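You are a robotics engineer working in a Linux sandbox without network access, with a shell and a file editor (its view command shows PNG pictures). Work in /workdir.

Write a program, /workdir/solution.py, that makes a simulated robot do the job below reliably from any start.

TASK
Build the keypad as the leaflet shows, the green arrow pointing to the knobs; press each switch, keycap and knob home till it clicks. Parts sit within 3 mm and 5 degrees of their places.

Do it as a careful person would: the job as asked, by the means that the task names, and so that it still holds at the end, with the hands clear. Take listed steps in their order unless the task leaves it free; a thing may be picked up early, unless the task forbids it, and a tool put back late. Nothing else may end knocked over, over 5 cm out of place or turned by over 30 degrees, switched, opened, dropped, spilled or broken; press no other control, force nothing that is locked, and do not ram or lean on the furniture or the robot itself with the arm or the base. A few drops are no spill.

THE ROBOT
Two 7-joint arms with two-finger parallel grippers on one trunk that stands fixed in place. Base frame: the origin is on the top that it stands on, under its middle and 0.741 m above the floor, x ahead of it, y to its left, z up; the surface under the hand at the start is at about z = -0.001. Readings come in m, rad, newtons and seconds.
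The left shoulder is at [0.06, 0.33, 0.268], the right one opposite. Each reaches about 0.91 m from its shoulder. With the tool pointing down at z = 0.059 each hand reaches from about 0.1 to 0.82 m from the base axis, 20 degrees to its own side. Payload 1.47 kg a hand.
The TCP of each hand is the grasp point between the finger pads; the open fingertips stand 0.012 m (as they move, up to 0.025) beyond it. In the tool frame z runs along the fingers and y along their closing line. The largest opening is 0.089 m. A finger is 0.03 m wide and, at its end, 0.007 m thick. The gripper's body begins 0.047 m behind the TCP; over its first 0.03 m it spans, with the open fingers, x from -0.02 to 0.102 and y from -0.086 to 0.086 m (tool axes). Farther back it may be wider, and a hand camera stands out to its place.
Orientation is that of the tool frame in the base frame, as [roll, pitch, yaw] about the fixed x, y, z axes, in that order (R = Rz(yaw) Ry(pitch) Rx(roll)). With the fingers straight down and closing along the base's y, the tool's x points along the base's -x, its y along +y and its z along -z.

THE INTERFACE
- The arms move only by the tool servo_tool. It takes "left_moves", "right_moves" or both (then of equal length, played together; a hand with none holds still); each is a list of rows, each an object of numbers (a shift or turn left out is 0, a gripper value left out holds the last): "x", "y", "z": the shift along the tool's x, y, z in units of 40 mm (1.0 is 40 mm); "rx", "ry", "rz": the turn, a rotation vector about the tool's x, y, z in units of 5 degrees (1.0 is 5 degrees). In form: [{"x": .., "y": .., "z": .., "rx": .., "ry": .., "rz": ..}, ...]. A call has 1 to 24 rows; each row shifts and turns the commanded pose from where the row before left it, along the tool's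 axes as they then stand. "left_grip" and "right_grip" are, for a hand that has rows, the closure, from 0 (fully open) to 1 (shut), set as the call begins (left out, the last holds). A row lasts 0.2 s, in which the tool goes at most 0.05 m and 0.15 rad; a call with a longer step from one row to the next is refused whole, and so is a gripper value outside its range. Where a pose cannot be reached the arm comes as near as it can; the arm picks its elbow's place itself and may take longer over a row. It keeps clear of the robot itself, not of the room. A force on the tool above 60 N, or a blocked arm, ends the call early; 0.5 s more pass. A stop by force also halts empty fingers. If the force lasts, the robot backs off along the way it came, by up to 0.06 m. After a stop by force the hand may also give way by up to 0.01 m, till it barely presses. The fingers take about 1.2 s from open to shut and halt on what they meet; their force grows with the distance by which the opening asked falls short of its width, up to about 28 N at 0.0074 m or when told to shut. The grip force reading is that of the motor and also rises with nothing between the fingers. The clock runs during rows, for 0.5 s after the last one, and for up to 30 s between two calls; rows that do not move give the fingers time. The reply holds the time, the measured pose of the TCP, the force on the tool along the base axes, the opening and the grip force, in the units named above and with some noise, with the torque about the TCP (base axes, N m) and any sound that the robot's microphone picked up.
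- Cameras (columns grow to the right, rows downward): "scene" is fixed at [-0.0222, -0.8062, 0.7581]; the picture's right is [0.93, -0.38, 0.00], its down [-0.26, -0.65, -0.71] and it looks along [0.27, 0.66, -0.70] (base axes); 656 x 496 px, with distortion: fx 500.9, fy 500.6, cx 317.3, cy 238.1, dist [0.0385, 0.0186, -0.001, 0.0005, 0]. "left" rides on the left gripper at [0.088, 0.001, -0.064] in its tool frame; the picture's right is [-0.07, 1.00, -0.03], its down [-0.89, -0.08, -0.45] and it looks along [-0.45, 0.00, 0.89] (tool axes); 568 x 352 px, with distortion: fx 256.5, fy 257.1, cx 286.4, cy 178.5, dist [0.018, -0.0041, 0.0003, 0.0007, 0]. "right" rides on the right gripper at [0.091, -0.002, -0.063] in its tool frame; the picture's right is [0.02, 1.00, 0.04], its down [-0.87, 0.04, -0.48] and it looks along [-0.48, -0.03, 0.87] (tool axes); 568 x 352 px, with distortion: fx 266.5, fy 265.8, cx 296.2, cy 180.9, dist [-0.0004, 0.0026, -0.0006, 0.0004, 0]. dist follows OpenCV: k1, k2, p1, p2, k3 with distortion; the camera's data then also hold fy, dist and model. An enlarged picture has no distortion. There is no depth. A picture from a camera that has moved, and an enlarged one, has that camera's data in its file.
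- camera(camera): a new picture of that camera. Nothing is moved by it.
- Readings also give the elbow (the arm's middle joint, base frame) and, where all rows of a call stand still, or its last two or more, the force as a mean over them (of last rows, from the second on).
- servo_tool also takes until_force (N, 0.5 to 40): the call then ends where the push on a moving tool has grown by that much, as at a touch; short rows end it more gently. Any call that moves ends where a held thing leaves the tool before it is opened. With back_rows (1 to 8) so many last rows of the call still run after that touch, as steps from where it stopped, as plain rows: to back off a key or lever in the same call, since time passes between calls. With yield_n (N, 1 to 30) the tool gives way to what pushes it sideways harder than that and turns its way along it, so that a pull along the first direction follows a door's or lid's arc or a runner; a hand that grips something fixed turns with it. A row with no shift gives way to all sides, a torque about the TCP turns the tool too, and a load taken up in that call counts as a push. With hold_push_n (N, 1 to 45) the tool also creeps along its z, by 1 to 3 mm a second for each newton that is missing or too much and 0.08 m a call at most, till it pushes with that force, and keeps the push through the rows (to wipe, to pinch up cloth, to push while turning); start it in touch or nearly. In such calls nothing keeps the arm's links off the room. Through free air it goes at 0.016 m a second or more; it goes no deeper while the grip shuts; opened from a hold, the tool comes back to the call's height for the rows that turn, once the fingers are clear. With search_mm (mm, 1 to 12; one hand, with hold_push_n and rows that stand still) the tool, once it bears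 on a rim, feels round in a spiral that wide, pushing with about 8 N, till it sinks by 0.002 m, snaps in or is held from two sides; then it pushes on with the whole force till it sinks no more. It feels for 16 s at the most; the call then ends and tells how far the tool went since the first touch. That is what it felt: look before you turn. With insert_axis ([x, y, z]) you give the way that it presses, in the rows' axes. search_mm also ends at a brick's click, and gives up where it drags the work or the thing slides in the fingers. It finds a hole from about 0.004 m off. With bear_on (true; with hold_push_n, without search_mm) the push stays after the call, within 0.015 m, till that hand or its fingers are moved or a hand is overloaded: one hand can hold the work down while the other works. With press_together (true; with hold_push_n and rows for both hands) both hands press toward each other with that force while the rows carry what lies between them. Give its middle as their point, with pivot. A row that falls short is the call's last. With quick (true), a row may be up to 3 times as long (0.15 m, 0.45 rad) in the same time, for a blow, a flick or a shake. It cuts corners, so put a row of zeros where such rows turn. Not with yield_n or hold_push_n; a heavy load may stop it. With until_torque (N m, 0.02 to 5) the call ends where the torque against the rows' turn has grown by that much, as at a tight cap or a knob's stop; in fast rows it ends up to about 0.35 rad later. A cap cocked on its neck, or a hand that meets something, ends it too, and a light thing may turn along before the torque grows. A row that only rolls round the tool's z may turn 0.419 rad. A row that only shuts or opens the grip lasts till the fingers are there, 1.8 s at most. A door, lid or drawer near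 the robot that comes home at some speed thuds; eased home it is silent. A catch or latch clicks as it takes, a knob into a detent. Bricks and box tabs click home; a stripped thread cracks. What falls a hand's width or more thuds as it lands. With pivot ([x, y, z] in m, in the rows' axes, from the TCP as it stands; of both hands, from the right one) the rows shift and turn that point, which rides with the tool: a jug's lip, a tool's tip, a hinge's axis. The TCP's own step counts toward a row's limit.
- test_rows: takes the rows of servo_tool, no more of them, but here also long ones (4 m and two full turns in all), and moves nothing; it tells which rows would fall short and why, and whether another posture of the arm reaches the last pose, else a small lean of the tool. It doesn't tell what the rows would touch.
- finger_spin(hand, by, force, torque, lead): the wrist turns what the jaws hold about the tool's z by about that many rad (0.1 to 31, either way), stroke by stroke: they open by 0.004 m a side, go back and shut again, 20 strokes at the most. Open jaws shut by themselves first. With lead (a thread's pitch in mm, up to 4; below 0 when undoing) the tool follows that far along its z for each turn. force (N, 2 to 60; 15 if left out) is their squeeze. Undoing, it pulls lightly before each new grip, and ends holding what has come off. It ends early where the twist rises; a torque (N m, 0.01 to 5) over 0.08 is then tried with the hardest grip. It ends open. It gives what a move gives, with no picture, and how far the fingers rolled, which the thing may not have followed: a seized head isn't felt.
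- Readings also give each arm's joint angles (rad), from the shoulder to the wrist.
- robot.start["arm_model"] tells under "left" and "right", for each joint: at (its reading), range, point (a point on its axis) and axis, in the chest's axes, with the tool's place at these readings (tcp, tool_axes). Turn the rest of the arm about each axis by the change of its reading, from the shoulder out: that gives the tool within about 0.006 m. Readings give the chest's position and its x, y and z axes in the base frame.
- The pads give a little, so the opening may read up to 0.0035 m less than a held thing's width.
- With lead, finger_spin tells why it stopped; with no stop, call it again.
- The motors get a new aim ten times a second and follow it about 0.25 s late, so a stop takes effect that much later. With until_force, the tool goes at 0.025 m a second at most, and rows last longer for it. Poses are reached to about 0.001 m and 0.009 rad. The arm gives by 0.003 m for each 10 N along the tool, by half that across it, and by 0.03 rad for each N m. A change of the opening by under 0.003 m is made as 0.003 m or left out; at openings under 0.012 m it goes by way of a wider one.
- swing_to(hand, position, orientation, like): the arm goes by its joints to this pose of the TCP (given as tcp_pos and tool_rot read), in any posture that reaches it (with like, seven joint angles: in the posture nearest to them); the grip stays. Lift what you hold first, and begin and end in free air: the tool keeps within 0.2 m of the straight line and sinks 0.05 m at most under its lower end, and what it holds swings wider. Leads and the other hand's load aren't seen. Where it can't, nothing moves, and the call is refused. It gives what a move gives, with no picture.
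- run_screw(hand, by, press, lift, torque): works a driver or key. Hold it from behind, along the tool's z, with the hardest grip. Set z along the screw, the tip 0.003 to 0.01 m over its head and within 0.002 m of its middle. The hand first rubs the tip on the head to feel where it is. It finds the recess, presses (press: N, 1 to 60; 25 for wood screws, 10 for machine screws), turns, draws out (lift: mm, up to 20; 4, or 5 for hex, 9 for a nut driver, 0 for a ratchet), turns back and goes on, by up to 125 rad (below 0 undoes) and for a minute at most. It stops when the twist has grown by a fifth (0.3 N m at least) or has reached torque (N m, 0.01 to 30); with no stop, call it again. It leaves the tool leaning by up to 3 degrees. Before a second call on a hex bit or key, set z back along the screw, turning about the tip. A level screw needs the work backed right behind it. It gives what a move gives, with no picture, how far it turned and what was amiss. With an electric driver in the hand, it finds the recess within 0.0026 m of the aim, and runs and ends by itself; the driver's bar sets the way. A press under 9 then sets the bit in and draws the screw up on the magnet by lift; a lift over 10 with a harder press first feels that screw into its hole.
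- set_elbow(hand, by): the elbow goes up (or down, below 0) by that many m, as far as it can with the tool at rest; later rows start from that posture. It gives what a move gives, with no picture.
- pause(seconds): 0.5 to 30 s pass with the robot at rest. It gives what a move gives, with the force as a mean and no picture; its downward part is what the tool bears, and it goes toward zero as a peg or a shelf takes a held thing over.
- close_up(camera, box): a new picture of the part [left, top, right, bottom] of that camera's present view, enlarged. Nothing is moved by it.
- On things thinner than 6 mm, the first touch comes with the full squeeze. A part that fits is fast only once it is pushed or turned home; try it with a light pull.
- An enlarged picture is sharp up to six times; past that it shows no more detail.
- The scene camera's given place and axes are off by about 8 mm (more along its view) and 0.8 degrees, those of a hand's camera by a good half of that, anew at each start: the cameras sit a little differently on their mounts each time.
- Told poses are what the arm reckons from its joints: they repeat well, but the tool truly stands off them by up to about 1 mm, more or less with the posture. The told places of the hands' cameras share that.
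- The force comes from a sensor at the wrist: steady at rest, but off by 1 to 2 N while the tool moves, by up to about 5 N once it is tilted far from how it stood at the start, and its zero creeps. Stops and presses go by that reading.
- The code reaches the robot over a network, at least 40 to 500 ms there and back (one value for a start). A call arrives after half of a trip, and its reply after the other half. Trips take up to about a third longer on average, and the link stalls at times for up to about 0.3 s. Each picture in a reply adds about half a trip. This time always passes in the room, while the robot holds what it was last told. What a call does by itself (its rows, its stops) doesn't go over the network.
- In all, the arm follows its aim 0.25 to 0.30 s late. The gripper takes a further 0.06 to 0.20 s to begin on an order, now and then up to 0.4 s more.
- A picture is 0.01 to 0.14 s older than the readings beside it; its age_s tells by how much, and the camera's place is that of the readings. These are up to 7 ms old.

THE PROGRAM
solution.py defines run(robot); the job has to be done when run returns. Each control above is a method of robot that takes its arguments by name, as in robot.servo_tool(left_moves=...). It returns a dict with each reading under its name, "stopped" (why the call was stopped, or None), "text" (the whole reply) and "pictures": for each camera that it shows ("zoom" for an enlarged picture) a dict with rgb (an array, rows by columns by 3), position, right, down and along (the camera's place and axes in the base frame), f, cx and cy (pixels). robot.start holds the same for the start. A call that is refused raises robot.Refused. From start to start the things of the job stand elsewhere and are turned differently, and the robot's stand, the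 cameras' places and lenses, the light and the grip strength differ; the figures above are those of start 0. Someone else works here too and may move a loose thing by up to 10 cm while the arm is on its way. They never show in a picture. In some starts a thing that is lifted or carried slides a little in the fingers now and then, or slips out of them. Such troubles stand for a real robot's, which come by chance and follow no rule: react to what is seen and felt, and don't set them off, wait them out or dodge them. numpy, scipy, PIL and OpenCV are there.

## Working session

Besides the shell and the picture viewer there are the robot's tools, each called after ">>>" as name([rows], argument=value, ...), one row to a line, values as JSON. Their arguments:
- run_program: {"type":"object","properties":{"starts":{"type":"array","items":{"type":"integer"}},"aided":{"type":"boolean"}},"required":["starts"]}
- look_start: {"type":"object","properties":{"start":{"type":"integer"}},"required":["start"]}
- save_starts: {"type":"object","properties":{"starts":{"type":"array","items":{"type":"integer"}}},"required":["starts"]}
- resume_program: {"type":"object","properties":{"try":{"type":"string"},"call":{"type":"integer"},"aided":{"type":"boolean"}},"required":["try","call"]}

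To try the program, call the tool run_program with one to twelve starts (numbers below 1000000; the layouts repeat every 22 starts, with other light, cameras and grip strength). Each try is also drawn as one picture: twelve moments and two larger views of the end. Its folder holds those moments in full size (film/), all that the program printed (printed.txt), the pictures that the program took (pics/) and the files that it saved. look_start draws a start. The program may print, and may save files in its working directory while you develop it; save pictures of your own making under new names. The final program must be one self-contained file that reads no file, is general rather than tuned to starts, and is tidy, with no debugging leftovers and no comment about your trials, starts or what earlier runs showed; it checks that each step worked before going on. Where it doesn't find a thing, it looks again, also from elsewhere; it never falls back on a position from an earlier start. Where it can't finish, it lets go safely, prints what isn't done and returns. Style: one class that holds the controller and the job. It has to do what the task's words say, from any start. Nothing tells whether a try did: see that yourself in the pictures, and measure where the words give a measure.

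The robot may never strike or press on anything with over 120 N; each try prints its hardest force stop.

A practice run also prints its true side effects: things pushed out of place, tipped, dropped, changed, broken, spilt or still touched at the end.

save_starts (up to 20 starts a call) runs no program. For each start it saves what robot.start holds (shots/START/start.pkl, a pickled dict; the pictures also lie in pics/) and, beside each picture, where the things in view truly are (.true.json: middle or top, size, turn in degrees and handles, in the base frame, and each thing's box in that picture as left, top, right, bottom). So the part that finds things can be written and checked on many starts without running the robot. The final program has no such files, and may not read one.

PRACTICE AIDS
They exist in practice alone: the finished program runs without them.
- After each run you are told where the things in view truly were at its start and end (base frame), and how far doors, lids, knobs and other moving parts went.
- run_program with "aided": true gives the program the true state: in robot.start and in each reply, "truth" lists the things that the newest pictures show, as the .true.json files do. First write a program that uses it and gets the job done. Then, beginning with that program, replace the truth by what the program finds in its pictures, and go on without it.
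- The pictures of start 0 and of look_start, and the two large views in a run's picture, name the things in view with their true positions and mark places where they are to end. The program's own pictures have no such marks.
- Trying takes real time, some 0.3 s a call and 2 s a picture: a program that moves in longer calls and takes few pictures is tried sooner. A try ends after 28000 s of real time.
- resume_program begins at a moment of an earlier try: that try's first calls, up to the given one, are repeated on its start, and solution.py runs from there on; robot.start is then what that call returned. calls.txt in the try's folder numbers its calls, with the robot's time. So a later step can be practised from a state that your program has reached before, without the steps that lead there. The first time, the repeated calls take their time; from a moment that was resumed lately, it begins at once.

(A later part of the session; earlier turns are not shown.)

```bash
cd /workdir && cat src/b_leaflet.py src/f_ctrl.py
```

```text
# ---------------------------------------------------------------- the leaflet

# Printed colours of the keys and knobs, relative to the grey of the printed case.
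PRINTED = {"red": (1.25, 0.45, 0.45), "yellow": (1.3, 0.95, 0.3), "green": (0.45, 0.85, 0.5),
           "blue": (0.4, 0.6, 1.2), "purple": (0.8, 0.45, 1.1), "white": (1.3, 1.3, 1.3),
           "black": (0.45, 0.45, 0.45), "knob": (1.35, 0.95, 0.3)}
PANEL_HALF = np.array([0.07, 0.0427])
# The leaflet's frame: origin in the middle of its foot, x to the reader's right, y away from the reader.
PANEL_PLACE = np.array([0.121, 0.03, 0.056])
LEAFLET_SIZE = np.array([0.43, 0.2, 0.265])
LEAFLET_LEAN = np.radians(60)


def read_panel(rgb, quad):
    """Reads a quad as the leaflet's plan of the keypad: (misfit, the colour of each socket, the plan's grey)."""
    plan = np.float32(SQUARE * CASE_HALF * (1, -1))
    to_picture = cv2.getPerspectiveTransform(plan, np.float32(quad))

    def colour(centres, offsets):
        pixels = cv2.perspectiveTransform(np.float32(centres[:, None] + offsets), to_picture)
        return np.median(sample(rgb, pixels).astype(float) + 1, axis=1)

    ring = np.vstack([SQUARE * 4.5, (SQUARE + np.roll(SQUARE, 1, 0)) * 2.7]) * MM
    bare = colour(np.array([(x, y) for x in (-65, -30, 0, 35, 70) for y in (-42, 0, 42)]) * MM, SQUARE * MM)
    grey = np.median(bare, axis=0)
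    cost = norm(colour(SOCKETS, ring)[:, None] / grey - np.array([PRINTED[name] for name in COLOURS]))
    sockets, names = linear_sum_assignment(cost)
    misfit = (cost[sockets, names].mean() + 0.5 * norm(colour(SHAFTS, ring) / grey - PRINTED["knob"]).mean()
              + norm(bare / grey - 1).mean())
    return misfit, [COLOURS[k] for k in names], grey


def find_panel(view):
    """The best match for the leaflet's plan in a view, or None."""
    grey = cv2.GaussianBlur(cv2.cvtColor(view.rgb, cv2.COLOR_RGB2GRAY), (0, 0), 0.7)
    best = None
    for quad in dark_quads(grey, 30 * 1.1 ** np.arange(21), 300, 5):
        for k in range(4):
            corners = np.roll(quad, k, 0)
            misfit, colours, plate = read_panel(view.rgb, corners)
            if misfit < (best.misfit if best else 0.7):
                best = Item(view=view, corners=corners, misfit=misfit, colours=colours, grey=plate)
    return best


def locate_leaflet(panels):
    """The leaflet's frame, from views of its plan."""
    def misses(x):
        axes = turn("z", x[3]) @ turn("x", x[4])
        corners = x[:3] + lifted(SQUARE * PANEL_HALF * (1, -1) * x[5], 0) @ axes.T
        terms = [(x[2] - PANEL_PLACE[2]) / 0.005, (x[4] - LEAFLET_LEAN) / 0.01, (x[5] - 1) / 0.025]
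        for panel in panels:
            off = project(panel.view, corners) - panel.corners
            terms += [*(off - off.mean(0)).ravel(), *off.mean(0) / (0.02 * panel.view.focal)]
        return np.array(terms)

    middle = on_level(panels[0].view, panels[0].corners.mean(0), PANEL_PLACE[2])
    foot = on_level(panels[0].view, panels[0].corners[[3, 2]], 0.015)
    yaw = np.arctan2(*(foot[1] - foot[0])[1::-1])
    x = least_squares(misses, [*middle, yaw, LEAFLET_LEAN, 1.0], x_scale=0.01).x
    axes = turn("z", x[3])
    return Item(origin=lifted(x[:3] - axes @ PANEL_PLACE, 0.0), axes=axes)


# ---------------------------------------------------------------- the controller and the job

TRAVEL_HEIGHT = 0.072
# How high over a part's foot the fingertips take it, and how wide it is there.
GRIP_HEIGHT = {"switch": 8.6 * MM, "knob": 3.5 * MM, **dict.fromkeys(COLOURS, 2 * MM)}
GRIP_WIDTH = {"switch": 13.8 * MM, "knob": 21.9 * MM, **dict.fromkeys(COLOURS, 18 * MM)}
# A part that is nearer than this to its home has found the way in.
ENTERED = 2.6 * MM


class KeypadJob:
    """Drives the robot through the job. A step that doesn't work out raises RuntimeError and is tried again."""

    def __init__(self, robot):
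        self.robot = robot
        self.readings = dict(robot.start)
        self.first_views = {name: make_view(picture, name) for name, picture in robot.start["pictures"].items()}
        self.lens = {hand: self.in_tool_frame(self.first_views[hand], *self.frame(hand)) for hand in HANDS}
        self.mount = {name: np.zeros(6) for name in self.first_views}
        self.random = np.random.default_rng(0)
        self.clicks = 0
        self.table = -0.005
        self.scale = 0.96
        self.white = np.ones(3)
        self.leaflet = self.walls = self.colours = self.case = None
        self.calibrations = {}
        self.held = dict.fromkeys(HANDS)
        self.failed_poses = {hand: [] for hand in HANDS}
        self.parts = []
        self.bare_spots = []
        self.stacks = [["hole"] for _ in SOCKETS] + [["shaft"] for _ in SHAFTS]

    # ------------------------------------------------------------ moving

    def frame(self, hand):
        """The measured TCP and tool axes."""
        return (np.array(self.readings[hand + "_tcp_pos"]),
                Rotation.from_euler("xyz", self.readings[hand + "_tool_rot"]).as_matrix())

    def pose(self, hand):
        return pose_of(*self.frame(hand))

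    def gap(self, hand):
        return self.readings[hand + "_finger_gap"]

    def force(self, hand):
        return np.array(self.readings[hand + "_force"])

    def balls(self, hand):
        return arm_balls(hand, self.readings[hand + "_joint angles"])

    def servo(self, hand, rows, opening=None, **options):
        """Runs rows of the tool's servo. Returns whether a touch that was asked for ended them."""
        grip = {} if opening is None else {hand + "_grip": 1 - opening / FULL_OPENING}
        for batch in np.array_split(rows, -(-len(rows) // 24)):
            reply = self.robot.servo_tool(**{hand + "_moves": list(batch)}, **grip, **options)
            self.readings.update(reply)
            self.clicks += any(line.startswith("heard") and ("snap" in line or "click" in line)
                               for line in reply["text"].splitlines())
            if reply["stopped"] and options:
                return True
            if reply["stopped"] or "out of reach" in reply["text"]:
                raise RuntimeError(f"the {hand} hand was {reply['stopped'] or 'short of its aim'}")
        return False

    def move(self, hand, *path, step=0.045, rest=1, **options):
        """Goes through these poses on straight lines, then rests for so many rows."""
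        start = self.pose(hand)
        start[3] = path[0][3] - wrap(path[0][3] - start[3])
        frames = list(zip(*tool_frames(steps_along([start, *path], step, 0.14))))
        return self.servo(hand, rows_through(self.frame(hand), frames) + [{}] * rest, **options)

    def feel(self, hand, goal, slow=6 * MM):
        """Goes straight to a pose, the last stretch slowly, but stops at a touch. Returns whether it did."""
        way = wrap(goal - self.pose(hand))
        length = norm(way[:3])
        left = np.arange(0, min(slow, length - MM) + 0.1 * MM, 1.5 * MM)[:0:-1]
        return self.move(hand, *(goal - way * rest / length for rest in left), goal, step=5 * MM, rest=0, until_force=4.0)

    def shift(self, hand, by, times=1, **options):
        """Shifts the tool by a vector, without a turn."""
        tcp, axes = self.frame(hand)
        return self.servo(hand, rows_through((tcp, axes), [(tcp + by, axes)]) * times, **options)

    def settle(self, hand, goal, tolerance):
        """Trims the pose till it is this near the goal along each axis, or as near as a few tries get it."""
        for gain in 1.0, 0.7, 0.5:
            error = goal[:3] - self.pose(hand)[:3]
            if (abs(error) < tolerance).all():
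                break
            self.shift(hand, gain * error)

    def above(self, pose):
        return np.r_[pose[:2], self.table + TRAVEL_HEIGHT + FINGER_HALF * abs(np.sin(pose[4])), pose[3:]]

    def rise(self, hand):
        if self.pose(hand)[2] < self.above(self.pose(hand))[2] - 5 * MM:
            self.move(hand, self.above(self.pose(hand)), step=0.02)

    def set_opening(self, hand, opening):
        self.servo(hand, [{}, {}], opening)

    def judge(self, hand, poses):
        """What the arm's model says of each pose."""
        joints, awkward = likely_joints(hand, poses)
        balls = arm_balls(hand, joints)
        normals, offsets = self.walls
        room = (np.minimum(leaflet_gap(self.leaflet, balls), (offsets - balls @ normals.T).min(2)) - RADII).min(1)
        body = body_gap(hand, balls)
        cost = (awkward + 60 * np.maximum(0.035 - room, 0) + 40 * np.maximum(0.025 - body, 0)
                + 3 * np.maximum(abs(joints[:, 6]) - 2.7, 0) + 3 * np.maximum(1.0 - joints[:, 3], 0))
        return Item(joints=joints, balls=balls, room=room, cost=np.where(body < -0.025, np.inf, cost))

    def pose_costs(self, hand, poses):
        """How ill each pose suits the hand. Poses like one that has failed cost more."""
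        verdict = self.judge(hand, poses)
        costs = np.where(verdict.room < 0.003, np.inf, verdict.cost)
        for failed in self.failed_poses[hand]:
            costs += 2.5 * (abs(wrap(poses - failed)) < (0.02, 0.02, np.inf, 0.25, 0.15)).all(-1)
        return costs

    def in_reach(self, hand, path):
        """Asks the robot whether the hand can follow this path from where it is."""
        poses = steps_along(path, 0.2, 0.9)
        rows = rows_through(self.frame(hand), list(zip(*tool_frames(poses))))
        try:
            return "would fall short" not in self.robot.test_rows(**{hand + "_moves": rows})["text"]
        except self.robot.Refused:
            return False

    def routes(self, hand, goal):
        """Paths to the goal that keep clear of the room, best first: straight, or by way of a third pose."""
        start = self.pose(hand)
        short_turn = wrap(goal[3] - start[3])
        paths = []
        for swing in short_turn, short_turn - np.copysign(2 * np.pi, short_turn):
            end = np.r_[goal[:3], start[3] + swing, goal[4]]
            shares = self.random.uniform(0, 1, (50, 4))[:, [0, 0, 1, 2, 3]]
            detours = self.random.normal(0, 1, (50, 5)) * (0.1, 0.1, 0, 0.5, 0.1) * np.linspace(0.2, 1.5, 50)[:, None]
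            paths += [[start, end]] + [[start, via, end] for via in start + shares * (end - start) + detours]
        samples = [np.vstack([start, steps_along(path, 0.03, 0.25)]) for path in paths]
        verdict = self.judge(hand, np.vstack(samples))
        crowding = 40 * np.maximum(0.02 - arms_gap(verdict.balls, self.balls(other(hand))), 0)
        penalty = np.minimum(verdict.cost, 8.0) + crowding
        ranked = []
        for path, end, poses in zip(paths, np.cumsum([len(poses) for poses in samples]), samples):
            span = slice(end - len(poses), end)
            roll = np.r_[self.readings[hand + "_joint angles"][6], verdict.joints[span, 6][1:]]
            if verdict.room[span].min() >= min(0.003, verdict.room[0] - 0.002) and abs(np.diff(roll)).max() < 3.0:
                ranked.append((0.1 * len(poses) + penalty[span].sum(), path))
        return [path for _, path in sorted(ranked, key=lambda entry: entry[0])]

    def route(self, hand, stops):
        """A path to the first of these poses, from which the others are in reach; or None."""
        for path in self.routes(hand, stops[0])[:7:3]:
            whole_turns = np.array([0, 0, 0, path[-1][3] - stops[0][3], 0])
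            if self.in_reach(hand, path + [stop + whole_turns for stop in stops[1:]]):
                return path
        return None

    def make_room(self, hand, stops):
        """Parks the other arm if it is in the way of these poses."""
        idle = other(hand)
        needed = self.judge(hand, steps_along([self.pose(hand), *stops], 0.08, 10)).balls
        if arms_gap(self.balls(idle), needed)[0] > 0.05:
            return
        spots = np.array([pose_at(SHOULDER[idle] + reach * heading(bearing), self.table + height, bearing + roll)
                          for reach in (0.24, 0.3, 0.38) for bearing in np.radians(np.arange(-90, 91, 15))
                          for height in (0.1, 0.17) for roll in np.radians([-135, -70, 0, 70, 135])])
        gaps = arms_gap(self.judge(idle, spots).balls, needed)
        effort = norm(spots[:, :3] - self.pose(idle)[:3]) + 0.05 * abs(wrap(spots[:, 3] - self.pose(idle)[3]))
        costs = self.pose_costs(idle, spots) + 20 * np.maximum(0.2 - gaps, 0) + effort
        for spot in spots[np.argsort(costs)[:6]]:
            path = self.route(idle, [spot])
            if path:
                return self.move(idle, *path)

    def travel(self, hand, *stops, opening=None):
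        """Goes to the first pose if all are in reach from there, and comes to rest. Returns whether it did."""
        if not np.isfinite(self.pose_costs(hand, np.array(stops))).all():
            return False
        self.make_room(hand, stops)
        self.failed_poses[hand].append(stops[-1])
        path = self.route(hand, stops)
        if path:
            self.move(hand, *path, rest=2, opening=opening)
            self.failed_poses[hand].pop()
        return bool(path)

    # ------------------------------------------------------------ looking

    @staticmethod
    def in_tool_frame(view, tcp, axes):
        return Item(**{**vars(view), "position": (view.position - tcp) @ axes, "axes": view.axes @ axes})

    def view_from(self, hand, tcp, axes):
        """The geometry of the hand's camera with the tool in this frame."""
        lens = remounted(self.lens[hand], self.mount[hand])
        return Item(**{**vars(lens), "position": tcp + axes @ lens.position, "axes": lens.axes @ axes.T,
                       "blinds": fingers(tcp, axes, 0.02)})

    def look(self, camera, at=None, radius=0.02):
        """A picture of all that the camera sees, or an enlarged one of the surroundings of a point."""
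        wide = self.view_from(camera, *self.frame(camera)) if camera in HANDS else self.first_views[camera]
        size = np.array(wide.rgb.shape[1::-1])
        half, middle = size / 2, size / 2
        if at is not None:
            depth = max((at - wide.position) @ wide.axes[2], 0.02)
            half = half * np.clip(radius * wide.focal[1] / depth / half[1], 1 / 6, 1)
            middle = np.clip(project(wide, at), half, size - half)
        box = np.r_[middle - half, middle + half].round().astype(int).tolist()
        told = make_view(self.robot.close_up(camera=camera, box=box)["pictures"]["zoom"], camera)
        told.rgb = (told.rgb / self.white).astype(np.float32)
        if camera in HANDS:
            told.blinds = fingers(*self.frame(camera), self.gap(camera))
        view = remounted(told, self.mount[camera])
        view.told = told
        return view

    def read_leaflet(self):
        """Finds the leaflet's plan; takes from it the order of the caps, the room's layout and the light's colour."""
        glimpses = [panel for panel in map(find_panel, self.first_views.values()) if panel]
        panels = [find_panel(self.look(glimpse.view.camera, radius=0.09,
                                       at=on_level(glimpse.view, glimpse.corners.mean(0), PANEL_PLACE[2])))
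                  for glimpse in glimpses]
        panels = sorted(filter(None, panels), key=lambda panel: panel.misfit)
        self.colours = panels[0].colours
        grey = np.mean([panel.grey for panel in panels], axis=0)
        self.white = grey / grey.mean()
        self.leaflet = locate_leaflet(panels)
        self.walls = likely_walls(self.leaflet, np.vstack([self.balls(hand) for hand in HANDS]))

    def sight(self, view, points):
        """Which of these points the view shows well, with nothing of the robot in front of them."""
        line = points - view.position
        seen = (in_picture(view, project(view, points), 18) & (norm(line) < 0.48) & (unit(line)[:, 2] < -0.55)
                & ~hidden(view.position, points, view.blinds))
        between = view.position + line[:, None] * np.linspace(0.3, 1, 12)[:, None]
        seen &= leaflet_gap(self.leaflet, between).min(1) > 0
        for cylinder in TRUNK + list(FOOT.values()):
            seen &= cylinder_gap(between, *cylinder).min(1) > 0.012
        idle = self.balls(other(view.camera))[0, FIRST_HAND_BALL:]
        return seen & ((norm(between[:, ::2, None] - idle) - RADII[FIRST_HAND_BALL:]).min((1, 2)) > 0.01)

    def survey(self, hands=HANDS):
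        """Yields views from one place after another, each showing what has so far been seen least."""
        grid = np.array(list(itertools.product(np.arange(-0.62, 0.64, 0.04), np.arange(-0.54, 0.15, 0.04), [0])))
        cells = lifted(self.leaflet.origin + grid @ self.leaflet.axes.T, self.table)
        interest = np.exp(-0.5 * norm((grid[:, :2] - (0, -0.18)) / (0.3, 0.17)) ** 2) * (cells[:, 0] > -0.03)
        spots, sights = [], []
        for hand in hands:
            poses = np.array([pose_at(SHOULDER[hand] + reach * heading(bearing), self.table + 0.2, yaw) for reach, bearing, yaw
                              in self.random.uniform((0.22, -1.7, -np.pi), (0.6, 1.7, np.pi), (400, 3))])
            for pose in poses[self.pose_costs(hand, poses) < 0.5][:100]:
                spots.append((hand, pose))
                sights.append(self.sight(self.view_from(hand, *next(zip(*tool_frames(pose)))), cells))
        for _ in range(min(len(spots), 18)):
            best = np.argmax(sights @ interest)
            sights.pop(best)
            hand, pose = spots.pop(best)
            if self.travel(hand, pose, opening=None if self.held[hand] else 0.0):
                view = self.look(hand)
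                interest[self.sight(view, cells)] *= 0.12
                yield view
```

```bash
cd /workdir && cat src/g_job.py
```

```text
    # ------------------------------------------------------------ the case

    def plate_height(self):
        return self.table + CASE_HEIGHT * self.scale

    def case_block(self):
        return body("case", self.case.place, self.case.axes, self.scale)

    def spot_case(self, view, span=8 * MM):
        """The case in this view, looked for first where it last was; or None."""
        rough = view.camera not in self.calibrations
        case = None
        if self.case:
            guess = body("plate", lifted(self.case.place, self.plate_height()), turn("z", yaw_of(self.case)), self.scale)
            case = fit_case(view, guess, self.stacks, span, rough)
        if not case or case.likeness < 0.6 or case.seen < 3:
            case = find_case(view, self.plate_height(), self.scale, self.stacks, rough)
            if case.likeness < 0.6 or case.seen < 5:
                return None
        self.case = case
        return case

    def seek_case(self, first_views=()):
        if not any(self.spot_case(view) for view in itertools.chain(first_views, self.survey())):
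            raise RuntimeError("the case is nowhere to be seen")

    def sight_case(self, hand):
        """Looks at the empty sockets from all the sides that the hand can reach, high and low by turns."""
        sightings = []
        bearing = np.arctan2(*(self.case.place - SHOULDER[hand])[1::-1])
        rolls = np.radians([-150, -90, -30, 30, 90, 150]) * (-1 if wrap(self.pose(hand)[3] - bearing) > 0 else 1)
        for yaw in bearing + rolls:
            height, back = ((0.075, 0.03), (0.14, 0.0))[len(sightings) % 3 == 1]
            middle = in_room(self.case, lifted(SOCKETS.mean(0), 0)) - back * heading(yaw)
            poses = np.array([pose_at(middle + side * heading(yaw + np.pi / 2), self.table + height + lift, yaw)
                              for lift in (0, 0.05) for side in (0, -0.04, 0.04)])
            if not self.travel(hand, poses[np.argmin(self.pose_costs(hand, poses) + 0.1 * np.arange(6))], opening=0.0):
                continue
            view, before = self.look(hand), self.case
            case = self.spot_case(view, 20 * MM)
            if not case:
                self.seek_case()
            if not case or sightings and norm((case.place - before.place)[:2]) > 30 * MM:
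                raise RuntimeError("the case is not where it was")
            holes = [seated(case, seat, "hole") for seat in range(len(SOCKETS))]
            sightings.append((case, match_edges(view, holes, 0.7 * MM, 1.5 * MM)))
        if len(sightings) < 3:
            raise RuntimeError(f"the {hand} hand can't get round the case")
        return sightings

    def touch_plate(self, hand, case):
        """The height at which the hand's shut fingers meet the plate."""
        poses = np.array([pose_at(in_room(case, (x, 0, 0)), case.place[2], yaw_of(case) + yaw)
                          for x in (0.0, 0.03, -0.05) for yaw in np.arange(8) * np.pi / 4])
        for pose in self.best_first(hand, poses)[:8]:
            if self.travel(hand, self.above(pose), pose, opening=0.0):
                self.move(hand, raised(pose, 0.02))
                touched = self.feel(hand, raised(pose, -0.016), slow=0.036)
                height = self.pose(hand)[2]
                self.rise(hand)
                if touched:
                    return height
                break
        raise RuntimeError(f"the {hand} hand did not touch the plate")

    def calibrate(self, hand):
        """Measures the hand's camera, the size of the keypad and the table's height on the empty case."""
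        sightings = self.sight_case(hand)
        _, case, disagreement = fit_mount(sightings)
        if disagreement > 0.6 * MM:
            raise RuntimeError("the views of the case disagree")
        height = self.touch_plate(hand, case)
        self.calibrations[hand] = Item(sightings=sightings, height=height, scale=case.scale)
        self.scale = np.mean([one.scale for one in self.calibrations.values()])
        self.table = np.mean([one.height for one in self.calibrations.values()]) - CASE_HEIGHT * self.scale
        for camera, one in self.calibrations.items():
            self.mount[camera], self.case, _ = fit_mount(one.sightings, one.height, self.scale)

    # ------------------------------------------------------------ the loose parts

    def missing(self):
        """The kinds of the parts that are neither fitted nor known to lie somewhere."""
        known = [part.kind for part in self.parts + list(filter(None, self.held.values()))]
        return Counter(NEEDED) - Counter(known + [kind for stack in self.stacks for kind in stack])

    def take_stock(self, view, dismissed):
        """Adds the parts that this view shows. Spots that turn out to be something else are added to dismissed."""
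        spots = small_things(view, self.table + 8 * MM)
        zoom = None
        for spot in spots[self.sight(view, spots)]:
            if (not self.missing() or (abs(on_body(self.case, spot)[:2]) < CASE_HALF + 8 * MM).all()
                    or hidden(view.position, spot[None], [self.case_block()])[0]
                    or any(norm(spot - middle_of(part)) < 20 * MM for part in self.parts)
                    or sum(norm(spot - known) < 10 * MM for known in dismissed) > 1):
                continue
            if not zoom or not in_picture(zoom, project(zoom, spot + lifted(SQUARE, 0) * 18 * MM)).all():
                zoom = self.look(view.camera, spot, 0.035)
            part = max((find_part(zoom, kind, lifted(spot, self.table), self.scale, 14 * MM) for kind in self.missing()),
                       key=lambda part: part.likeness)
            if part.likeness > 0.66 and all(norm(part.place - known.place) > 12 * MM for known in self.parts):
                self.parts.append(part)
            else:
                dismissed.append(spot)

    def note_bare_spots(self, view):
        """Keeps in mind where, among the parts, the view shows room to put one down."""
        spots = lifted([thing.place + 0.05 * heading(angle) for thing in self.parts + [self.case]
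                        for angle in self.random.uniform(0, 2 * np.pi, 4)], self.table)
        spots = spots[self.sight(view, spots)]
        if len(spots):
            self.bare_spots += list(spots[is_bare(view, spots)])

    def seek_parts(self):
        dismissed = []
        for view in self.survey(self.calibrations):
            self.take_stock(view, dismissed)
            self.note_bare_spots(view)
            if not self.missing():
                return

    # ------------------------------------------------------------ choosing how to hold a part

    def effort(self, hand, poses):
        """The cost of each pose and of the way there."""
        way = wrap(poses - self.pose(hand))
        return self.pose_costs(hand, poses) + 0.3 * norm(way[:, :3]) + 0.08 * abs(way[:, 3])

    def best_first(self, hand, poses, extra=0.0):
        """The poses that the hand may take, the easiest first."""
        costs = self.effort(hand, poses) + extra
        return poses[np.argsort(costs)[:np.isfinite(costs).sum()]]

    def opening_for(self, kind, margin):
        return GRIP_WIDTH[kind] * self.scale + 2 * margin

    def crowding(self, poses, part, things):
        """A cost for each pose at which the open fingers come near one of these bodies."""
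        room = finger_room(poses, self.opening_for(part.kind, 4 * MM), [thing for thing in things if thing is not part])
        return np.where(room < 0, np.inf, np.maximum(3 * MM - room, 0) / MM)

    def grasps(self, part):
        """Poses at which the fingers can take a part, each with a cost for being tilted or askew."""
        poses, costs = [], []
        for yaw in np.arange(16) * np.pi / 8:
            askew = 0.0 if part.kind == "knob" else abs(wrap(yaw, np.pi / 2))
            for tilt in np.radians([0, 20, -20, 40]) if askew < 0.5 else []:
                upright = 1 - abs(tilt) / (np.pi / 4)
                ahead = np.sign(tilt) * FINGER_HALF * (np.cos(tilt) - upright * abs(upright))
                height = part.place[2] + GRIP_HEIGHT[part.kind] * self.scale + FINGER_HALF * abs(np.sin(tilt))
                poses.append(pose_at(part.place + ahead * heading(yaw_of(part) + yaw), height, yaw_of(part) + yaw, tilt))
                costs.append(3 * abs(tilt) + 4 * askew)
        return np.array(poses), np.array(costs)

    def gripped(self, part, tcp, axes):
        """How a part sits in the tool once the fingers have centred and squared it."""
        square = wrap(pose_of(tcp, axes)[3] - yaw_of(part), np.pi / 2)
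        return held_by(moved(part, axes[:, 1] * ((tcp - part.place) @ axes[:, 1]), turn("z", square)), tcp, axes)

    def seat_poses(self, held, seat):
        """The poses that bring a held part home at a seat, each with a cost for the room that the fingers have."""
        home = seated(self.case, seat, held.kind)
        turns = np.arange(0, 6.2, max(symmetry(held.kind), np.pi / 6))
        poses = poses_for(held, home.place, yaw_of(home) + turns)
        neighbours = [seated(self.case, k, stack[-1]) for k, stack in enumerate(self.stacks) if k != seat]
        return poses, self.crowding(poses, held, neighbours)

    def pick_options(self, seat, kind):
        """Triples of (hand, part, grasp) for a seat, best first. It counts against a grasp if it won't do at the seat."""
        options = []
        for part in (part for part in self.parts if part.kind == kind):
            poses, costs = self.grasps(part)
            near = [thing for thing in self.parts if norm(thing.place - part.place) < 0.07]
            costs += self.crowding(poses, part, near + [self.case_block()])
            ends = [self.seat_poses(self.gripped(part, *frame), seat) for frame in zip(*tool_frames(poses))]
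            seat_poses, seat_costs = (np.concatenate(column) for column in zip(*ends))
            for hand in self.calibrations:
                at_seat = (self.pose_costs(hand, seat_poses) + seat_costs).reshape(len(poses), -1).min(1)
                total = costs + self.effort(hand, poses) + np.minimum(at_seat, 2.0)
                options += [(cost, hand, part, pose) for cost, pose in zip(total, poses) if np.isfinite(cost)]
        return [option[1:] for option in sorted(options, key=lambda option: option[0])]

    # ------------------------------------------------------------ picking and putting down

    def fetch(self, seat, kind):
        """Picks up a part of this kind. Returns the hand that holds it."""
        if not any(part.kind == kind for part in self.parts):
            self.seek_parts()
        for hand, part, pose in self.pick_options(seat, kind)[:12]:
            if self.travel(hand, self.above(pose), pose, opening=self.opening_for(kind, 4 * MM)):
                self.pick(hand, part, pose)
                return hand
        raise RuntimeError(f"no {kind} is in sight and in reach")

    def pick(self, hand, part, pose):
        """Takes the part, over which the hand hovers, with the fingertips at this pose."""
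        seen = find_part(self.look(hand, middle_of(part), 0.022), part.kind, part.place, self.scale, 8 * MM, GLARE)
        self.parts = [known for known in self.parts if known is not part]
        if seen.likeness > 0.6:
            pose = pose + (*(seen.place - part.place), wrap(yaw_of(seen) - yaw_of(part), symmetry(part.kind)), 0)
            touched = self.feel(hand, pose, slow=3 * MM)
            if self.pose(hand)[2] < pose[2] + 2 * MM:
                pose[2] = self.pose(hand)[2] + MM if touched else pose[2]
                self.settle(hand, pose, (1.5 * MM, 1.5 * MM, 0.6 * MM))
                self.set_opening(hand, 0.0)
                if abs(self.gap(hand) - self.opening_for(part.kind, 0)) < 2.5 * MM:
                    self.held[hand] = self.gripped(seen, *self.frame(hand))
                    self.bare_spots.append(seen.place)
                    self.rise(hand)
                    return
                self.set_opening(hand, self.opening_for(part.kind, 4 * MM))
            self.rise(hand)
        self.failed_poses[hand].append(pose)
        self.take_stock(self.look(hand), [])
        raise RuntimeError(f"the {part.kind} could not be taken where it was seen")

    def carried(self, hand):
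        tcp, axes = self.frame(hand)
        return moved(self.held[hand], tcp, axes, np.zeros(3))

    def look_past(self, hand):
        """A view of the room in which the held part counts as a blind."""
        view = self.look(hand)
        if self.held[hand]:
            view.blinds = view.blinds + [self.carried(hand)]
        return view

    def check_hold(self, hand):
        """Looks how the part sits in the fingers. Returns whether it was made out."""
        if self.gap(hand) < 5 * MM:
            raise RuntimeError(f"the {self.held[hand].kind} has slipped out")
        part = self.carried(hand)
        view = self.look(hand, middle_of(part), 0.02)
        seen = find_held(view, part, self.frame(hand)[1])
        if seen.likeness < 0.5:
            return False
        if seen.axes[:, 2] @ part.axes[:, 2] > np.cos(np.radians(3)):
            # The picture tells a small change of range or pitch less surely than the grasp did.
            slide, ray = middle_of(seen) - middle_of(part), unit(middle_of(part) - view.position)
            doubt = 0.75 if norm(np.cross(slide, ray)) < 1.2 * MM else 0.0
            seen = moved(part, slide - doubt * ray * (slide @ ray))
        self.held[hand] = held_by(seen, *self.frame(hand))
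        return True

    def let_go(self, hand):
        self.set_opening(hand, self.gap(hand) + 6 * MM)
        self.held[hand] = None
        self.rise(hand)

    def put_down(self, hand):
        """Stands the held part on a bare spot of the table where it is easy to take again, square to the case if it can."""
        held = self.held[hand]
        spots = lifted(self.bare_spots[-400:], self.table)
        free = (abs(on_body(self.case, spots)[:, :2]) > CASE_HALF + 0.04).any(1)
        for part in self.parts:
            free &= norm(spots - part.place) > 0.042
        turns = np.tile(np.arange(4) * np.pi / 2, free.sum())
        poses = poses_for(held, np.repeat(spots[free], 4, 0), yaw_of(self.case) + turns)
        handy = sum(np.minimum(self.pose_costs(one, poses * (1, 1, 1, 1, 0)), 1).reshape(-1, 4).mean(1) for one in HANDS)
        for pose in self.best_first(hand, poses, np.repeat(handy, 4) + 0.5 * (turns > 0))[:10]:
            if not self.travel(hand, self.above(pose), pose):
                continue
            part = self.carried(hand)
            part.place[2] = self.table
            if is_bare(self.look_past(hand), part.place[None])[0]:
                self.feel(hand, raised(pose, -8 * MM), slow=16 * MM)
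                if self.pose(hand)[2] < pose[2] + 8 * MM:
                    self.let_go(hand)
                    self.parts.append(part)
                    return
                self.rise(hand)
            self.failed_poses[hand].append(pose)
        raise RuntimeError(f"there is no room to put the {held.kind} down")

    # ------------------------------------------------------------ fitting

    def sight_seat(self, hand):
        """Finds the case anew from where the hand is."""
        before = self.case
        found = self.spot_case(self.look_past(hand))
        if not found or norm(in_room(found, lifted(SEATS, 0)) - in_room(before, lifted(SEATS, 0))).max() > 12 * MM:
            self.rise(hand)
            if not found:
                self.seek_case()
            raise RuntimeError("the case has moved")

    def line_up(self, hand, seat):
        """Brings the held part to just above its seat, by sight of both. Returns whether it got there."""
        for _ in range(4):
            if not self.check_hold(hand):
                return False
            self.sight_seat(hand)
            poses, _ = self.seat_poses(self.held[hand], seat)
            home = poses[np.argmin(abs(wrap(poses[:, 3] - self.pose(hand)[3])))]
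            if abs(home[4] - self.pose(hand)[4]) > np.radians(12):
                return False
            entry = top_of(seated(self.case, seat, self.stacks[seat][-1])) - seated(self.case, seat, self.held[hand].kind).place
            ready = raised(home, entry[2] + 2.5 * MM)
            if norm(ready[:3] - self.pose(hand)[:3]) < 2.5 * MM:
                self.settle(hand, ready, (0.45 * MM, 0.45 * MM, 2 * MM))
                return True
            self.feel(hand, ready, slow=3 * MM)
        return False

    def press(self, hand, most):
        """Pushes down harder step by step till something clicks, the hand slips or the push is at its most.
        Then eases off. Returns whether it clicked."""
        clicks, unloaded, height = self.clicks, self.force(hand), self.pose(hand)[2]
        # An arm that pushes down spreads away from its shoulder, which would drag the case along.
        lean = 0.2 * unit(lifted(SHOULDER[hand] - self.pose(hand)[:3], 0))
        load = np.zeros(3)
        for _ in range(8):
            if self.clicks > clicks or load[2] > most or self.pose(hand)[2] < height - 2.5 * MM:
                break
            self.shift(hand, MM * (lean - UP) + lifted(load * ARM_GIVE, 0) / 2, 3)
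            load = self.force(hand) - unloaded
        self.ease_off(hand, unloaded)
        return self.clicks > clicks

    def ease_off(self, hand, unloaded):
        load = self.force(hand) - unloaded
        if norm(load) > 5:
            self.shift(hand, load * ARM_GIVE)

    def way_to_go(self, hand, seat):
        """How far the held part is above its home."""
        part = self.carried(hand)
        return (part.place - seated(self.case, seat, part.kind).place)[2]

    def push_home(self, hand, seat):
        """Sinks the lined-up part, feels for the way in if it stands on a rim, and presses it. Returns whether it went in."""
        clicks, unloaded = self.clicks, self.force(hand)
        self.shift(hand, -2 * MM * UP, int(self.way_to_go(hand, seat) / (2 * MM)) + 3, until_force=4.0)
        if self.clicks == clicks and self.way_to_go(hand, seat) > ENTERED:
            self.servo(hand, [{}] * 6, hold_push_n=12, search_mm=2, insert_axis=(-UP @ self.frame(hand)[1]).tolist())
            self.ease_off(hand, unloaded)
        way_to_go = self.way_to_go(hand, seat)
        if self.clicks == clicks and way_to_go < ENTERED + 2 * MM:
            self.press(hand, 18)
        return self.clicks > clicks or way_to_go < ENTERED

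    def insert(self, hand, seat):
        """Carries the held part to its seat and sets it in. Returns whether it went in."""
        poses, crowding = self.seat_poses(self.held[hand], seat)
        if not any(self.travel(hand, self.above(pose), pose) for pose in self.best_first(hand, poses, crowding)[:3]):
            return False
        for _ in range(3):
            if not self.line_up(hand, seat):
                break
            ready = self.pose(hand)
            if self.push_home(hand, seat):
                return True
            self.move(hand, np.r_[self.pose(hand)[:2], ready[2:]], step=3 * MM)
        self.rise(hand)
        return False

    def sits_in(self, part, seat):
        """Whether a loose part stands in this seat the right way round, so that a press would send it home."""
        home = seated(self.case, seat, part.kind)
        return (norm(part.place - home.place) < 3 * MM and part.axes[2, 2] > np.cos(np.radians(10))
                and (part.kind == "knob" or abs(wrap(yaw_of(part) - yaw_of(home), symmetry(part.kind))) < np.radians(8)))

    def press_top(self, part, seat):
        """Presses with shut fingers on a part that stands in its seat, till it clicks."""
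        top = top_of(part)
        poses = np.array([pose_at(top + np.sign(tilt) * FINGER_HALF * np.cos(tilt) * heading(yaw),
                                  top[2] + FINGER_HALF * abs(np.sin(tilt)), yaw, tilt)
                          for yaw in yaw_of(self.case) + np.arange(8) * np.pi / 4 for tilt in np.radians([0, 20, -20])])
        options = [(cost, hand, pose) for hand in self.calibrations
                   for cost, pose in zip(self.effort(hand, poses) + 4 * abs(poses[:, 4]), poses)]
        for _, hand, pose in sorted(options, key=lambda option: option[0])[:8]:
            if self.travel(hand, self.above(pose), pose, opening=0.0):
                break
        else:
            raise RuntimeError(f"the {part.kind} is out of reach in its seat")
        self.parts = [known for known in self.parts if known is not part]
        self.sight_seat(hand)
        home = seated(self.case, seat, part.kind)
        seen = find_part(self.look(hand, middle_of(home), 0.022), part.kind, home.place + MM * UP, self.scale, 4 * MM, GLARE)
        if seen.likeness < 0.55 or not self.sits_in(seen, seat):
            raise RuntimeError(f"the {part.kind} does not stand in its seat")
        pose = pose + (*(top_of(home) - top), 0, 0)
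        clicks = self.clicks
        if self.feel(hand, raised(pose, -4 * MM), slow=9 * MM) and self.pose(hand)[2] < pose[2] + 4 * MM:
            if self.clicks == clicks:
                self.press(hand, 42)
        self.rise(hand)
        if self.clicks == clicks:
            raise RuntimeError(f"the {part.kind} did not click")

    def fit(self, seat, kind):
        """Gets a part of this kind into the seat and presses it till it clicks."""
        standing = next((part for part in self.parts if part.kind == kind and self.sits_in(part, seat)), None)
        if not standing:
            hand = next((hand for hand in HANDS if self.held[hand]), None) or self.fetch(seat, kind)
            clicks = self.clicks
            if not self.insert(hand, seat):
                self.put_down(hand)
                raise RuntimeError(f"the {kind} did not go in")
            self.held[hand] = None
            if self.clicks == clicks:
                standing = seated(self.case, seat, kind)
            else:
                self.stacks[seat].append(kind)
            self.let_go(hand)
        if standing:
            self.press_top(standing, seat)
            self.stacks[seat].append(kind)

    # ------------------------------------------------------------ the job

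    def recover(self):
        """Gets the hands up from the work after a step that failed, and notes what they have lost."""
        for hand in HANDS:
            if self.gap(hand) < 5 * MM:
                self.held[hand] = None
            self.rise(hand)

    def persist(self, step, *arguments, tries=8):
        for remaining in reversed(range(tries)):
            try:
                self.recover()
                return step(*arguments)
            except (RuntimeError, self.robot.Refused):
                if not remaining:
                    raise

    def steps(self):
        """Pairs of (seat, kind of part) in the leaflet's order."""
        return [*enumerate(["switch"] * len(SOCKETS)), *enumerate(self.colours),
                *enumerate(["knob"] * len(SHAFTS), len(SOCKETS))]

    def build(self):
        self.read_leaflet()
        self.persist(self.seek_case, [self.first_views[hand] for hand in HANDS], tries=3)
        for hand in HANDS:
            self.persist(self.calibrate, hand, tries=3)
        self.persist(self.seek_parts)
        for seat, kind in self.steps():
            self.persist(lambda: kind in self.stacks[seat] or self.fit(seat, kind))
```

```bash
cd /workdir && for f in dev/ed.py dev/b.sh dev/spy.py dev/full.py dev/lib.py dev/sum.py dev/l.sh dev/t_plan.py dev/t_post.py; do echo "## $f"; cat $f; done; ls; ls runs 2>/dev/null | tail -20
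```

```text
## dev/ed.py
def sub(f,*pairs):
    f='/workdir/'+(f if '/' in f else 'src/'+f+'.py'); s=open(f).read()
    for a,b in zip(pairs[::2],pairs[1::2]):
        assert s.count(a)==1,(s.count(a),a); s=s.replace(a,b)
    open(f,'w').write(s)
def redef(f,name,new):
    """replace a function or method"""
    import re
    f='/workdir/src/'+f+'.py'; s=open(f).read(); m=re.search(r'^( *)def %s\('%name,s,re.M); ind=m.group(1)
    e=re.compile(r'\n+(?= {0,%d}\S)|\n*\Z'%len(ind)).search(s,m.end())
    open(f,'w').write(s[:m.start()]+new.strip('\n')+s[e.start():] if new else s[:m.start()]+s[e.end():])
## dev/b.sh
#!/bin/bash
cd /workdir && cat src/*.py dev/spy.py dev/${1:-full}.py > solution.py && python -c "import ast;ast.parse(open('solution.py').read())" && date
## dev/spy.py

# ---- development wrapper: logs calls, keeps pictures
import pickle, time, traceback, copy
np.set_printoptions(suppress=True,linewidth=250,precision=4)
LOG=open('log.txt','w')
def log(*a): print(*a,file=LOG,flush=True)
def _f(v,d=1): return ' '.join(str(round(float(x),d)) for x in v)
def _p(p): return _f(np.r_[p[:3]*1000,np.degrees(wrap(p[3:]))])
class Spy:
    def __init__(s,r): s.r=r; s.start=r.start; s.Refused=r.Refused; s.n=0; s.truth=r.start.get('truth'); s.f=open('pics.pkl','wb'); s.tag=''; s.job=None
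    def __getattr__(s,name):
        def call(**kw):
            try: o=getattr(s.r,name)(**kw)
            except s.Refused as e: s.n+=1; log(s.n,'REFUSED',name,e); raise
            s.n+=1
            if o.get('truth'): s.truth=o['truth']
            who='/'.join([f.name for f in traceback.extract_stack()[-9:-1] if f.name not in('servo','move','look','wrapped','<genexpr>','persist','in_reach','route')][-2:])
            if name=='test_rows':
                if 'every row' not in o['text']: log(s.n,'test',who,o['text'][:230])
            elif name in('close_up','camera'):
                p=dict(list(o['pictures'].values())[0]); p['rgb']=cv2.imencode('.jpg',p['rgb'],[1,97,cv2.IMWRITE_JPEG_SAMPLING_FACTOR,cv2.IMWRITE_JPEG_SAMPLING_FACTOR_444])[1]; j=s.job
                pickle.dump(dict(p,n=s.n,camera=kw['camera'],tag=s.tag,who=who,truth=o.get('truth'),white=j.white,mount=j.mount[kw['camera']],table=j.table,scale=j.scale,case=j.case and (j.case.place,j.case.axes),gap=j.gap(kw['camera']) if kw['camera']!='scene' else 0,held=(lambda b:b and (b.kind,b.place,b.axes))(j.held.get(kw['camera'])),frame=j.frame(kw['camera']) if kw['camera']!='scene' else None,stacks=j.stacks),s.f); s.f.flush()
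                log(s.n,'pic',who,s.tag)
            else:
                h=kw.get('hand') or ('left' if 'left_moves' in kw else 'right')
                extra=[l[:200] for l in o['text'].split('\n') if not l.startswith(('clock','left_','right_','chest','hardest','stops so')) and 'joints allow' not in l]
                extra=['TOUCH' if 'as much as was asked' in l else 'SANK' if 'sank and bears' in l else l.replace('the '+h+' tool went since the first touch','went') for l in extra]
                p=pose_of(np.array(o[h+'_tcp_pos']),Rotation.from_euler('xyz',o[h+'_tool_rot']).as_matrix())
                log(s.n,who,h[0],'t%.0f'%o['clock'],'[%s]'%_p(p),'F',_f(o[h+'_force']),'g%.1f'%(o[h+'_finger_gap']*1000),*extra,'| q',o[h+'_joint angles'])
            return o
        return call

def _wrap(name,fmt,pre=None):
    cls=hasattr(KeypadJob,name); f=getattr(KeypadJob,name) if cls else globals()[name]
    def wrapped(*a,**k):
        if pre: pre(*a)
        try: o=f(*a,**k)
        except RuntimeError as e:
            if not getattr(e,'told',0): log('SETBACK',name,e); e.told=1
            raise
        t=fmt and fmt(o,*a)
        if t: log('  #',name,t)
        return o
    if cls: setattr(KeypadJob,name,wrapped)
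    else: globals()[name]=wrapped
def _b(b): return '%s [%s] yaw %.1f'%(b.kind,_f(b.place*1000),np.degrees(yaw_of(b)))+(' tip %.0f'%np.degrees(np.arccos(b.axes[2,2])) if b.axes[2,2]<.9995 else '')
def _state(j,*a):
    log('STEP',*a,'n',j.robot.n,'cpu %.0f'%time.process_time())
    d={k:v for k,v in vars(j).items() if k not in('robot','first_views','lens','readings')}
    d['calibrations']={h:Item(height=c.height,scale=c.scale) for h,c in j.calibrations.items()}
    pickle.dump(d,open('state_%d.pkl'%j.robot.n,'wb'))
def _rel(j,h): c=j.carried(h); k=np.argmin(norm(SEATS-on_body(j.case,c.place)[:2])); return _f((c.place-seated(j.case,k,c.kind).place)@turn('z',j.pose(h)[3])*1000)
_wrap('find_part',lambda o,*a:o.likeness>.45 and _b(o)+' like %.2f'%o.likeness)
_wrap('find_held',lambda o,v,b,ax:'%s d[%s] r[%s] like %.2f'%(o.kind,_f((middle_of(o)-middle_of(b))@ax*1000),_f(np.degrees(Rotation.from_matrix(o.axes@b.axes.T).as_rotvec()@ax)),o.likeness))
_wrap('fit_case',lambda o,*a:_b(o)+' like %.2f seen %d'%(o.likeness,o.seen))
_wrap('fit_mount',lambda o,*a:'[%s] %s s %.4f dis %.2f n %d'%(_f(o[0]*1000),_b(o[1]),o[1].scale,o[2]*1000,len(a[0])))
_wrap('fit',None,_state)
_wrap('calibrate',None,lambda j,h:log('CAL',h))
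_wrap('seek_parts',lambda o,j,*a:'PARTS missing %s'%dict(j.missing()),lambda j,*a:log('SEEK',dict(j.missing())))
_wrap('travel',lambda o,j,h,*s:not o and 'FAILED %s %s'%(h,_p(s[-1])))
_wrap('put_down',None,lambda j,h,*a:log('PUTDOWN',h))
_wrap('push_home',lambda o,j,h,*a:'PRESS %s %s %s t%.0f %s > %s'%(o,h[0],j.held[h].kind,np.degrees(j.pose(h)[4]),j._from,_rel(j,h)),lambda j,h,*a:vars(j).update(_from=_rel(j,h),_n=j.robot.n))
_press=KeypadJob.press
def wrapped(j,h,f,**k):
    if j.held[h]: j._from+=' > %s%s'%(_rel(j,h),' SEARCHED'*(j.robot.n>j._n+1))
    n=j.robot.n; o=_press(j,h,f,**k)
    if j.held[h]: j._from+=' push%d %s'%(j.robot.n-n,'' if o else 'NOCLICK')
    else: log('PRESS TOP',o,j.robot.n-n)
    return o
KeypadJob.press=wrapped
## dev/full.py
def run(robot):
    r=Spy(robot); j=r.job=KeypadJob(r)
    try: j.build(); log('DONE')
    except Exception: log('FAILED',traceback.format_exc())
## dev/lib.py
import glob, sys, pickle, json, os, time
sys.path.insert(0,'/workdir/dev'); from mont import mont
exec(compile(''.join(open(_f).read() for _f in sorted(glob.glob('/workdir/src/*.py'))),'/workdir/solution.py','exec'))
np.set_printoptions(suppress=True,linewidth=200,precision=3)
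def shot(i): return pickle.load(open(f'/workdir/shots/{i}/start.pkl','rb'))
def truth(i):
    out=[]
    for f in glob.glob(f'/workdir/shots/{i%22}/pics/*.true.json')+glob.glob(f'/workdir/shots/{i%22}/extra*.json'):
        for t in json.load(open(f))['things']:
            if not any(t['centre']==o['centre'] for o in out): out.append(t)
    return out
def pics(run):
    f=open(glob.glob(f'/workdir/runs/{run}/pics.pkl')[0],'rb'); out=[]
    while True:
        try: p=pickle.load(f)
        except EOFError: return out
        p['rgb']=cv2.imdecode(p['rgb'],1); out.append(p)
def save(name,im): cv2.imwrite(f'/workdir/view/{name}.png',np.ascontiguousarray(np.clip(im,0,255).astype(np.uint8)[...,::-1]))
def vw(p,mount=None):
    t=make_view(p,p.get('camera') or p.get('hand')); t.rgb=(t.rgb/p.get('white',1)).astype('f4')
    v=remounted(t,p['mount'] if mount is None else mount); v.told=t
    if p.get('frame') is not None: v.blinds=t.blinds=fingers(*p['frame'],p.get('gap',.03))
    return v
def draw(v,things,zoom=2,gain=1.3,crop=None,blinds=(),spacing=.6e-3,text=None):
    im=cv2.resize(np.clip(v.rgb*gain,0,255).astype('u1'),None,fx=zoom,fy=zoom,interpolation=cv2.INTER_CUBIC)
    if things:
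        m=match_edges(v,things,.5e-3,spacing); s=support(m)
        for u,k in zip(project(v,m.points),s): cv2.circle(im,tuple((((u+.5)*zoom-.5)*16).round().astype(int).tolist()),12,(0,255,0) if k>.5 else (255,0,0),-1,cv2.LINE_AA,4)
    if crop:
        c=(project(v,in_room(things[0],(0,0,.008)))*zoom).astype(int) if things else np.array(im.shape[1::-1])//2; im=cv2.getRectSubPix(im,(crop,crop),tuple(map(float,c)))
    if text: cv2.putText(im,text,(3,14),0,.45,(255,255,0),1)
    return im
def carried(p):
    tcp,ax=p['frame']; return moved(body(*p['held'],p['scale']),tcp,ax,np.zeros(3))
import re
def moves(run):
    out=[]
    for l in open(f'/workdir/runs/{run}/log.txt'):
        m=re.match(r'(\d+) (\S+) ([lr]) t(\d+) \[(.*?)\].*\| q (\[.*\])',l)
        if m: p=np.array(m[5].split(),float); out.append(Item(n=int(m[1]),who=m[2],h='left' if m[3]=='l' else 'right',pose=np.r_[p[:3]/1000,np.radians(p[3:])],q=np.array(eval(m[6]))))
    return out
## dev/sum.py
import sys,glob,re,itertools
for d in sorted(glob.glob('/workdir/runs/%s*'%sys.argv[1])):
    L=[l.split('|')[0].rstrip() for l in open(d+'/log.txt')]; c=lambda k:sum(k in l for l in L)
    print('==',d.split('/')[-1],'DONE' if 'DONE' in L else 'FAIL '+[l for l in L if l][-1][:90],'clicks',c('snap'),'search',c('SANK')+c('SEARCHED'),'top',c('PRESS TOP'),'tilted',sum(bool(re.search(r'PRESS True . \w+ t-?\d\d',l)) for l in L),'unreach',c('travel FAILED'),'thud',c('thud'))
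    out=[]; n=0
    for l in L:
        m=re.match(r'\d+',l); n=m.group() if m else n
        if re.search('SETBACK|PRESS False|REFUSED|passed its limit|stopped in|out of reach|thud',l) and 'SETBACK travel' not in l:
            l=re.sub(r'\(the readings are.*|the force on the tool passed its|SETBACK \w+ |  # push_home |F [-\d. ]+(?=g)|; the commanded.*','',l); out.append((re.sub(r'^\d+ ','',l)[:170],n))
    for k,g in list(itertools.groupby(out,key=lambda o:o[0]))and itertools.islice(itertools.groupby(out,key=lambda o:o[0]),int(sys.argv[2]) if len(sys.argv)>2 else 12): print('  ',','.join(str(x[1]) for x in g),k)
## dev/l.sh
#!/bin/bash
# usage: l.sh run from_call to_call [width]
awk -v a=$2 -v b=$3 '{if($1+0>0)n=$1+0} n>=a&&n<=b' /workdir/runs/$1/log.txt | cut -d'|' -f1 | grep -v "^[0-9]* pic " | sed 's/ hand would fall short: row [0-9, ]*//; s/ (1 is at the shoulder)//' | cut -c1-${4:-140}
## dev/t_plan.py
exec(open('dev/lib.py').read())
class R: pass
def kind_of(n): return 'switch' if 'switch' in n else 'knob' if 'knob' in n else n.split()[0] if 'keycap' in n else None
def job(i):
    r=R(); r.start=shot(i); j=KeypadJob(r); T=truth(i)
    j.leaflet=locate_leaflet(sorted(filter(None,map(find_panel,j.first_views.values())),key=lambda p:p.misfit)); j.walls=likely_walls(j.leaflet,np.vstack([j.balls(h) for h in HANDS]))
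    j.calibrations=dict.fromkeys(HANDS); j.colours=list(COLOURS)
    c=[t for t in T if 'case' in t['name']]
    if not c: return None
    c=c[0]; j.table=c['centre'][2]-.018; j.case=body('plate',lifted(c['centre'],j.plate_height()),turn('z',np.radians(c['turn_deg'] if 'turn_deg' in c else c['yaw'])),.96)
    j.parts=[body(kind_of(t['name']),lifted(t['centre'],j.table),turn('z',np.radians(t.get('turn_deg',t.get('yaw')))),.96) for t in T if kind_of(t['name'])]
    return j
if __name__=='__main__':
  for i in range(22):
    j=job(i)
    if not j: print(i,'no case'); continue
    out=[]; t0=time.time()
    for seat,kind in j.steps():
        o=j.pick_options(seat,kind)
        if not o: out.append('-' if not any(p.kind==kind for p in j.parts) else 'NONE')
        else:
            h,part,p=o[0]; held=j.gripped(part,*next(zip(*tool_frames(p)))); ps,cr=j.seat_poses(held,seat); c=(j.pose_costs(h,ps)+cr).min(); g=j.pose_costs(h,p[None])[0]
            out.append(h[0]+('t%d'%np.degrees(p[4]) if p[4] else '')+('(%.1f,%.1f)'%(g,c) if max(g,c)>.6 else '')); j.parts=[q for q in j.parts if q is not part]
        j.stacks[seat].append(kind)
    print(i,j.case.place[:2],' '.join(out),'%.1fs'%(time.time()-t0))
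## dev/t_post.py
exec(open('dev/lib.py').read())
for d in sorted(glob.glob('runs/%s*'%sys.argv[1])):
    M=moves(d[5:])
    for h in HANDS:
        m=[x for x in M if x.h==h]
        if not m: continue
        q=np.array([x.q for x in m]); lq,aw=likely_joints(h,np.array([x.pose for x in m]))
        B=arm_balls(h,q); e=norm(B[:,2]-arm_balls(h,lq)[:,2]); g=body_gap(h,B)
        print(d[5:],h,'elbow off: med %.0f p90 %.0f max %.0f at %d'%(*np.percentile(e,[50,90,100])*1000,m[e.argmax()].n),'body gap %.0f at %d'%(g.min()*1000,m[g.argmin()].n),'q2 min %.2f'%q[:,1].min())
dev
old
pics
runs
shots
solution.py
src
start0
view
007_start13
008_start13
009_start15
009_start7
010_start13
011_start13
012_start13
013_start13
014_start13
015_start24
015_start26
015_start43
016_start26
016_start43
017_start66
017_start67
017_start73
017_start75
017_start78
017_start84
```

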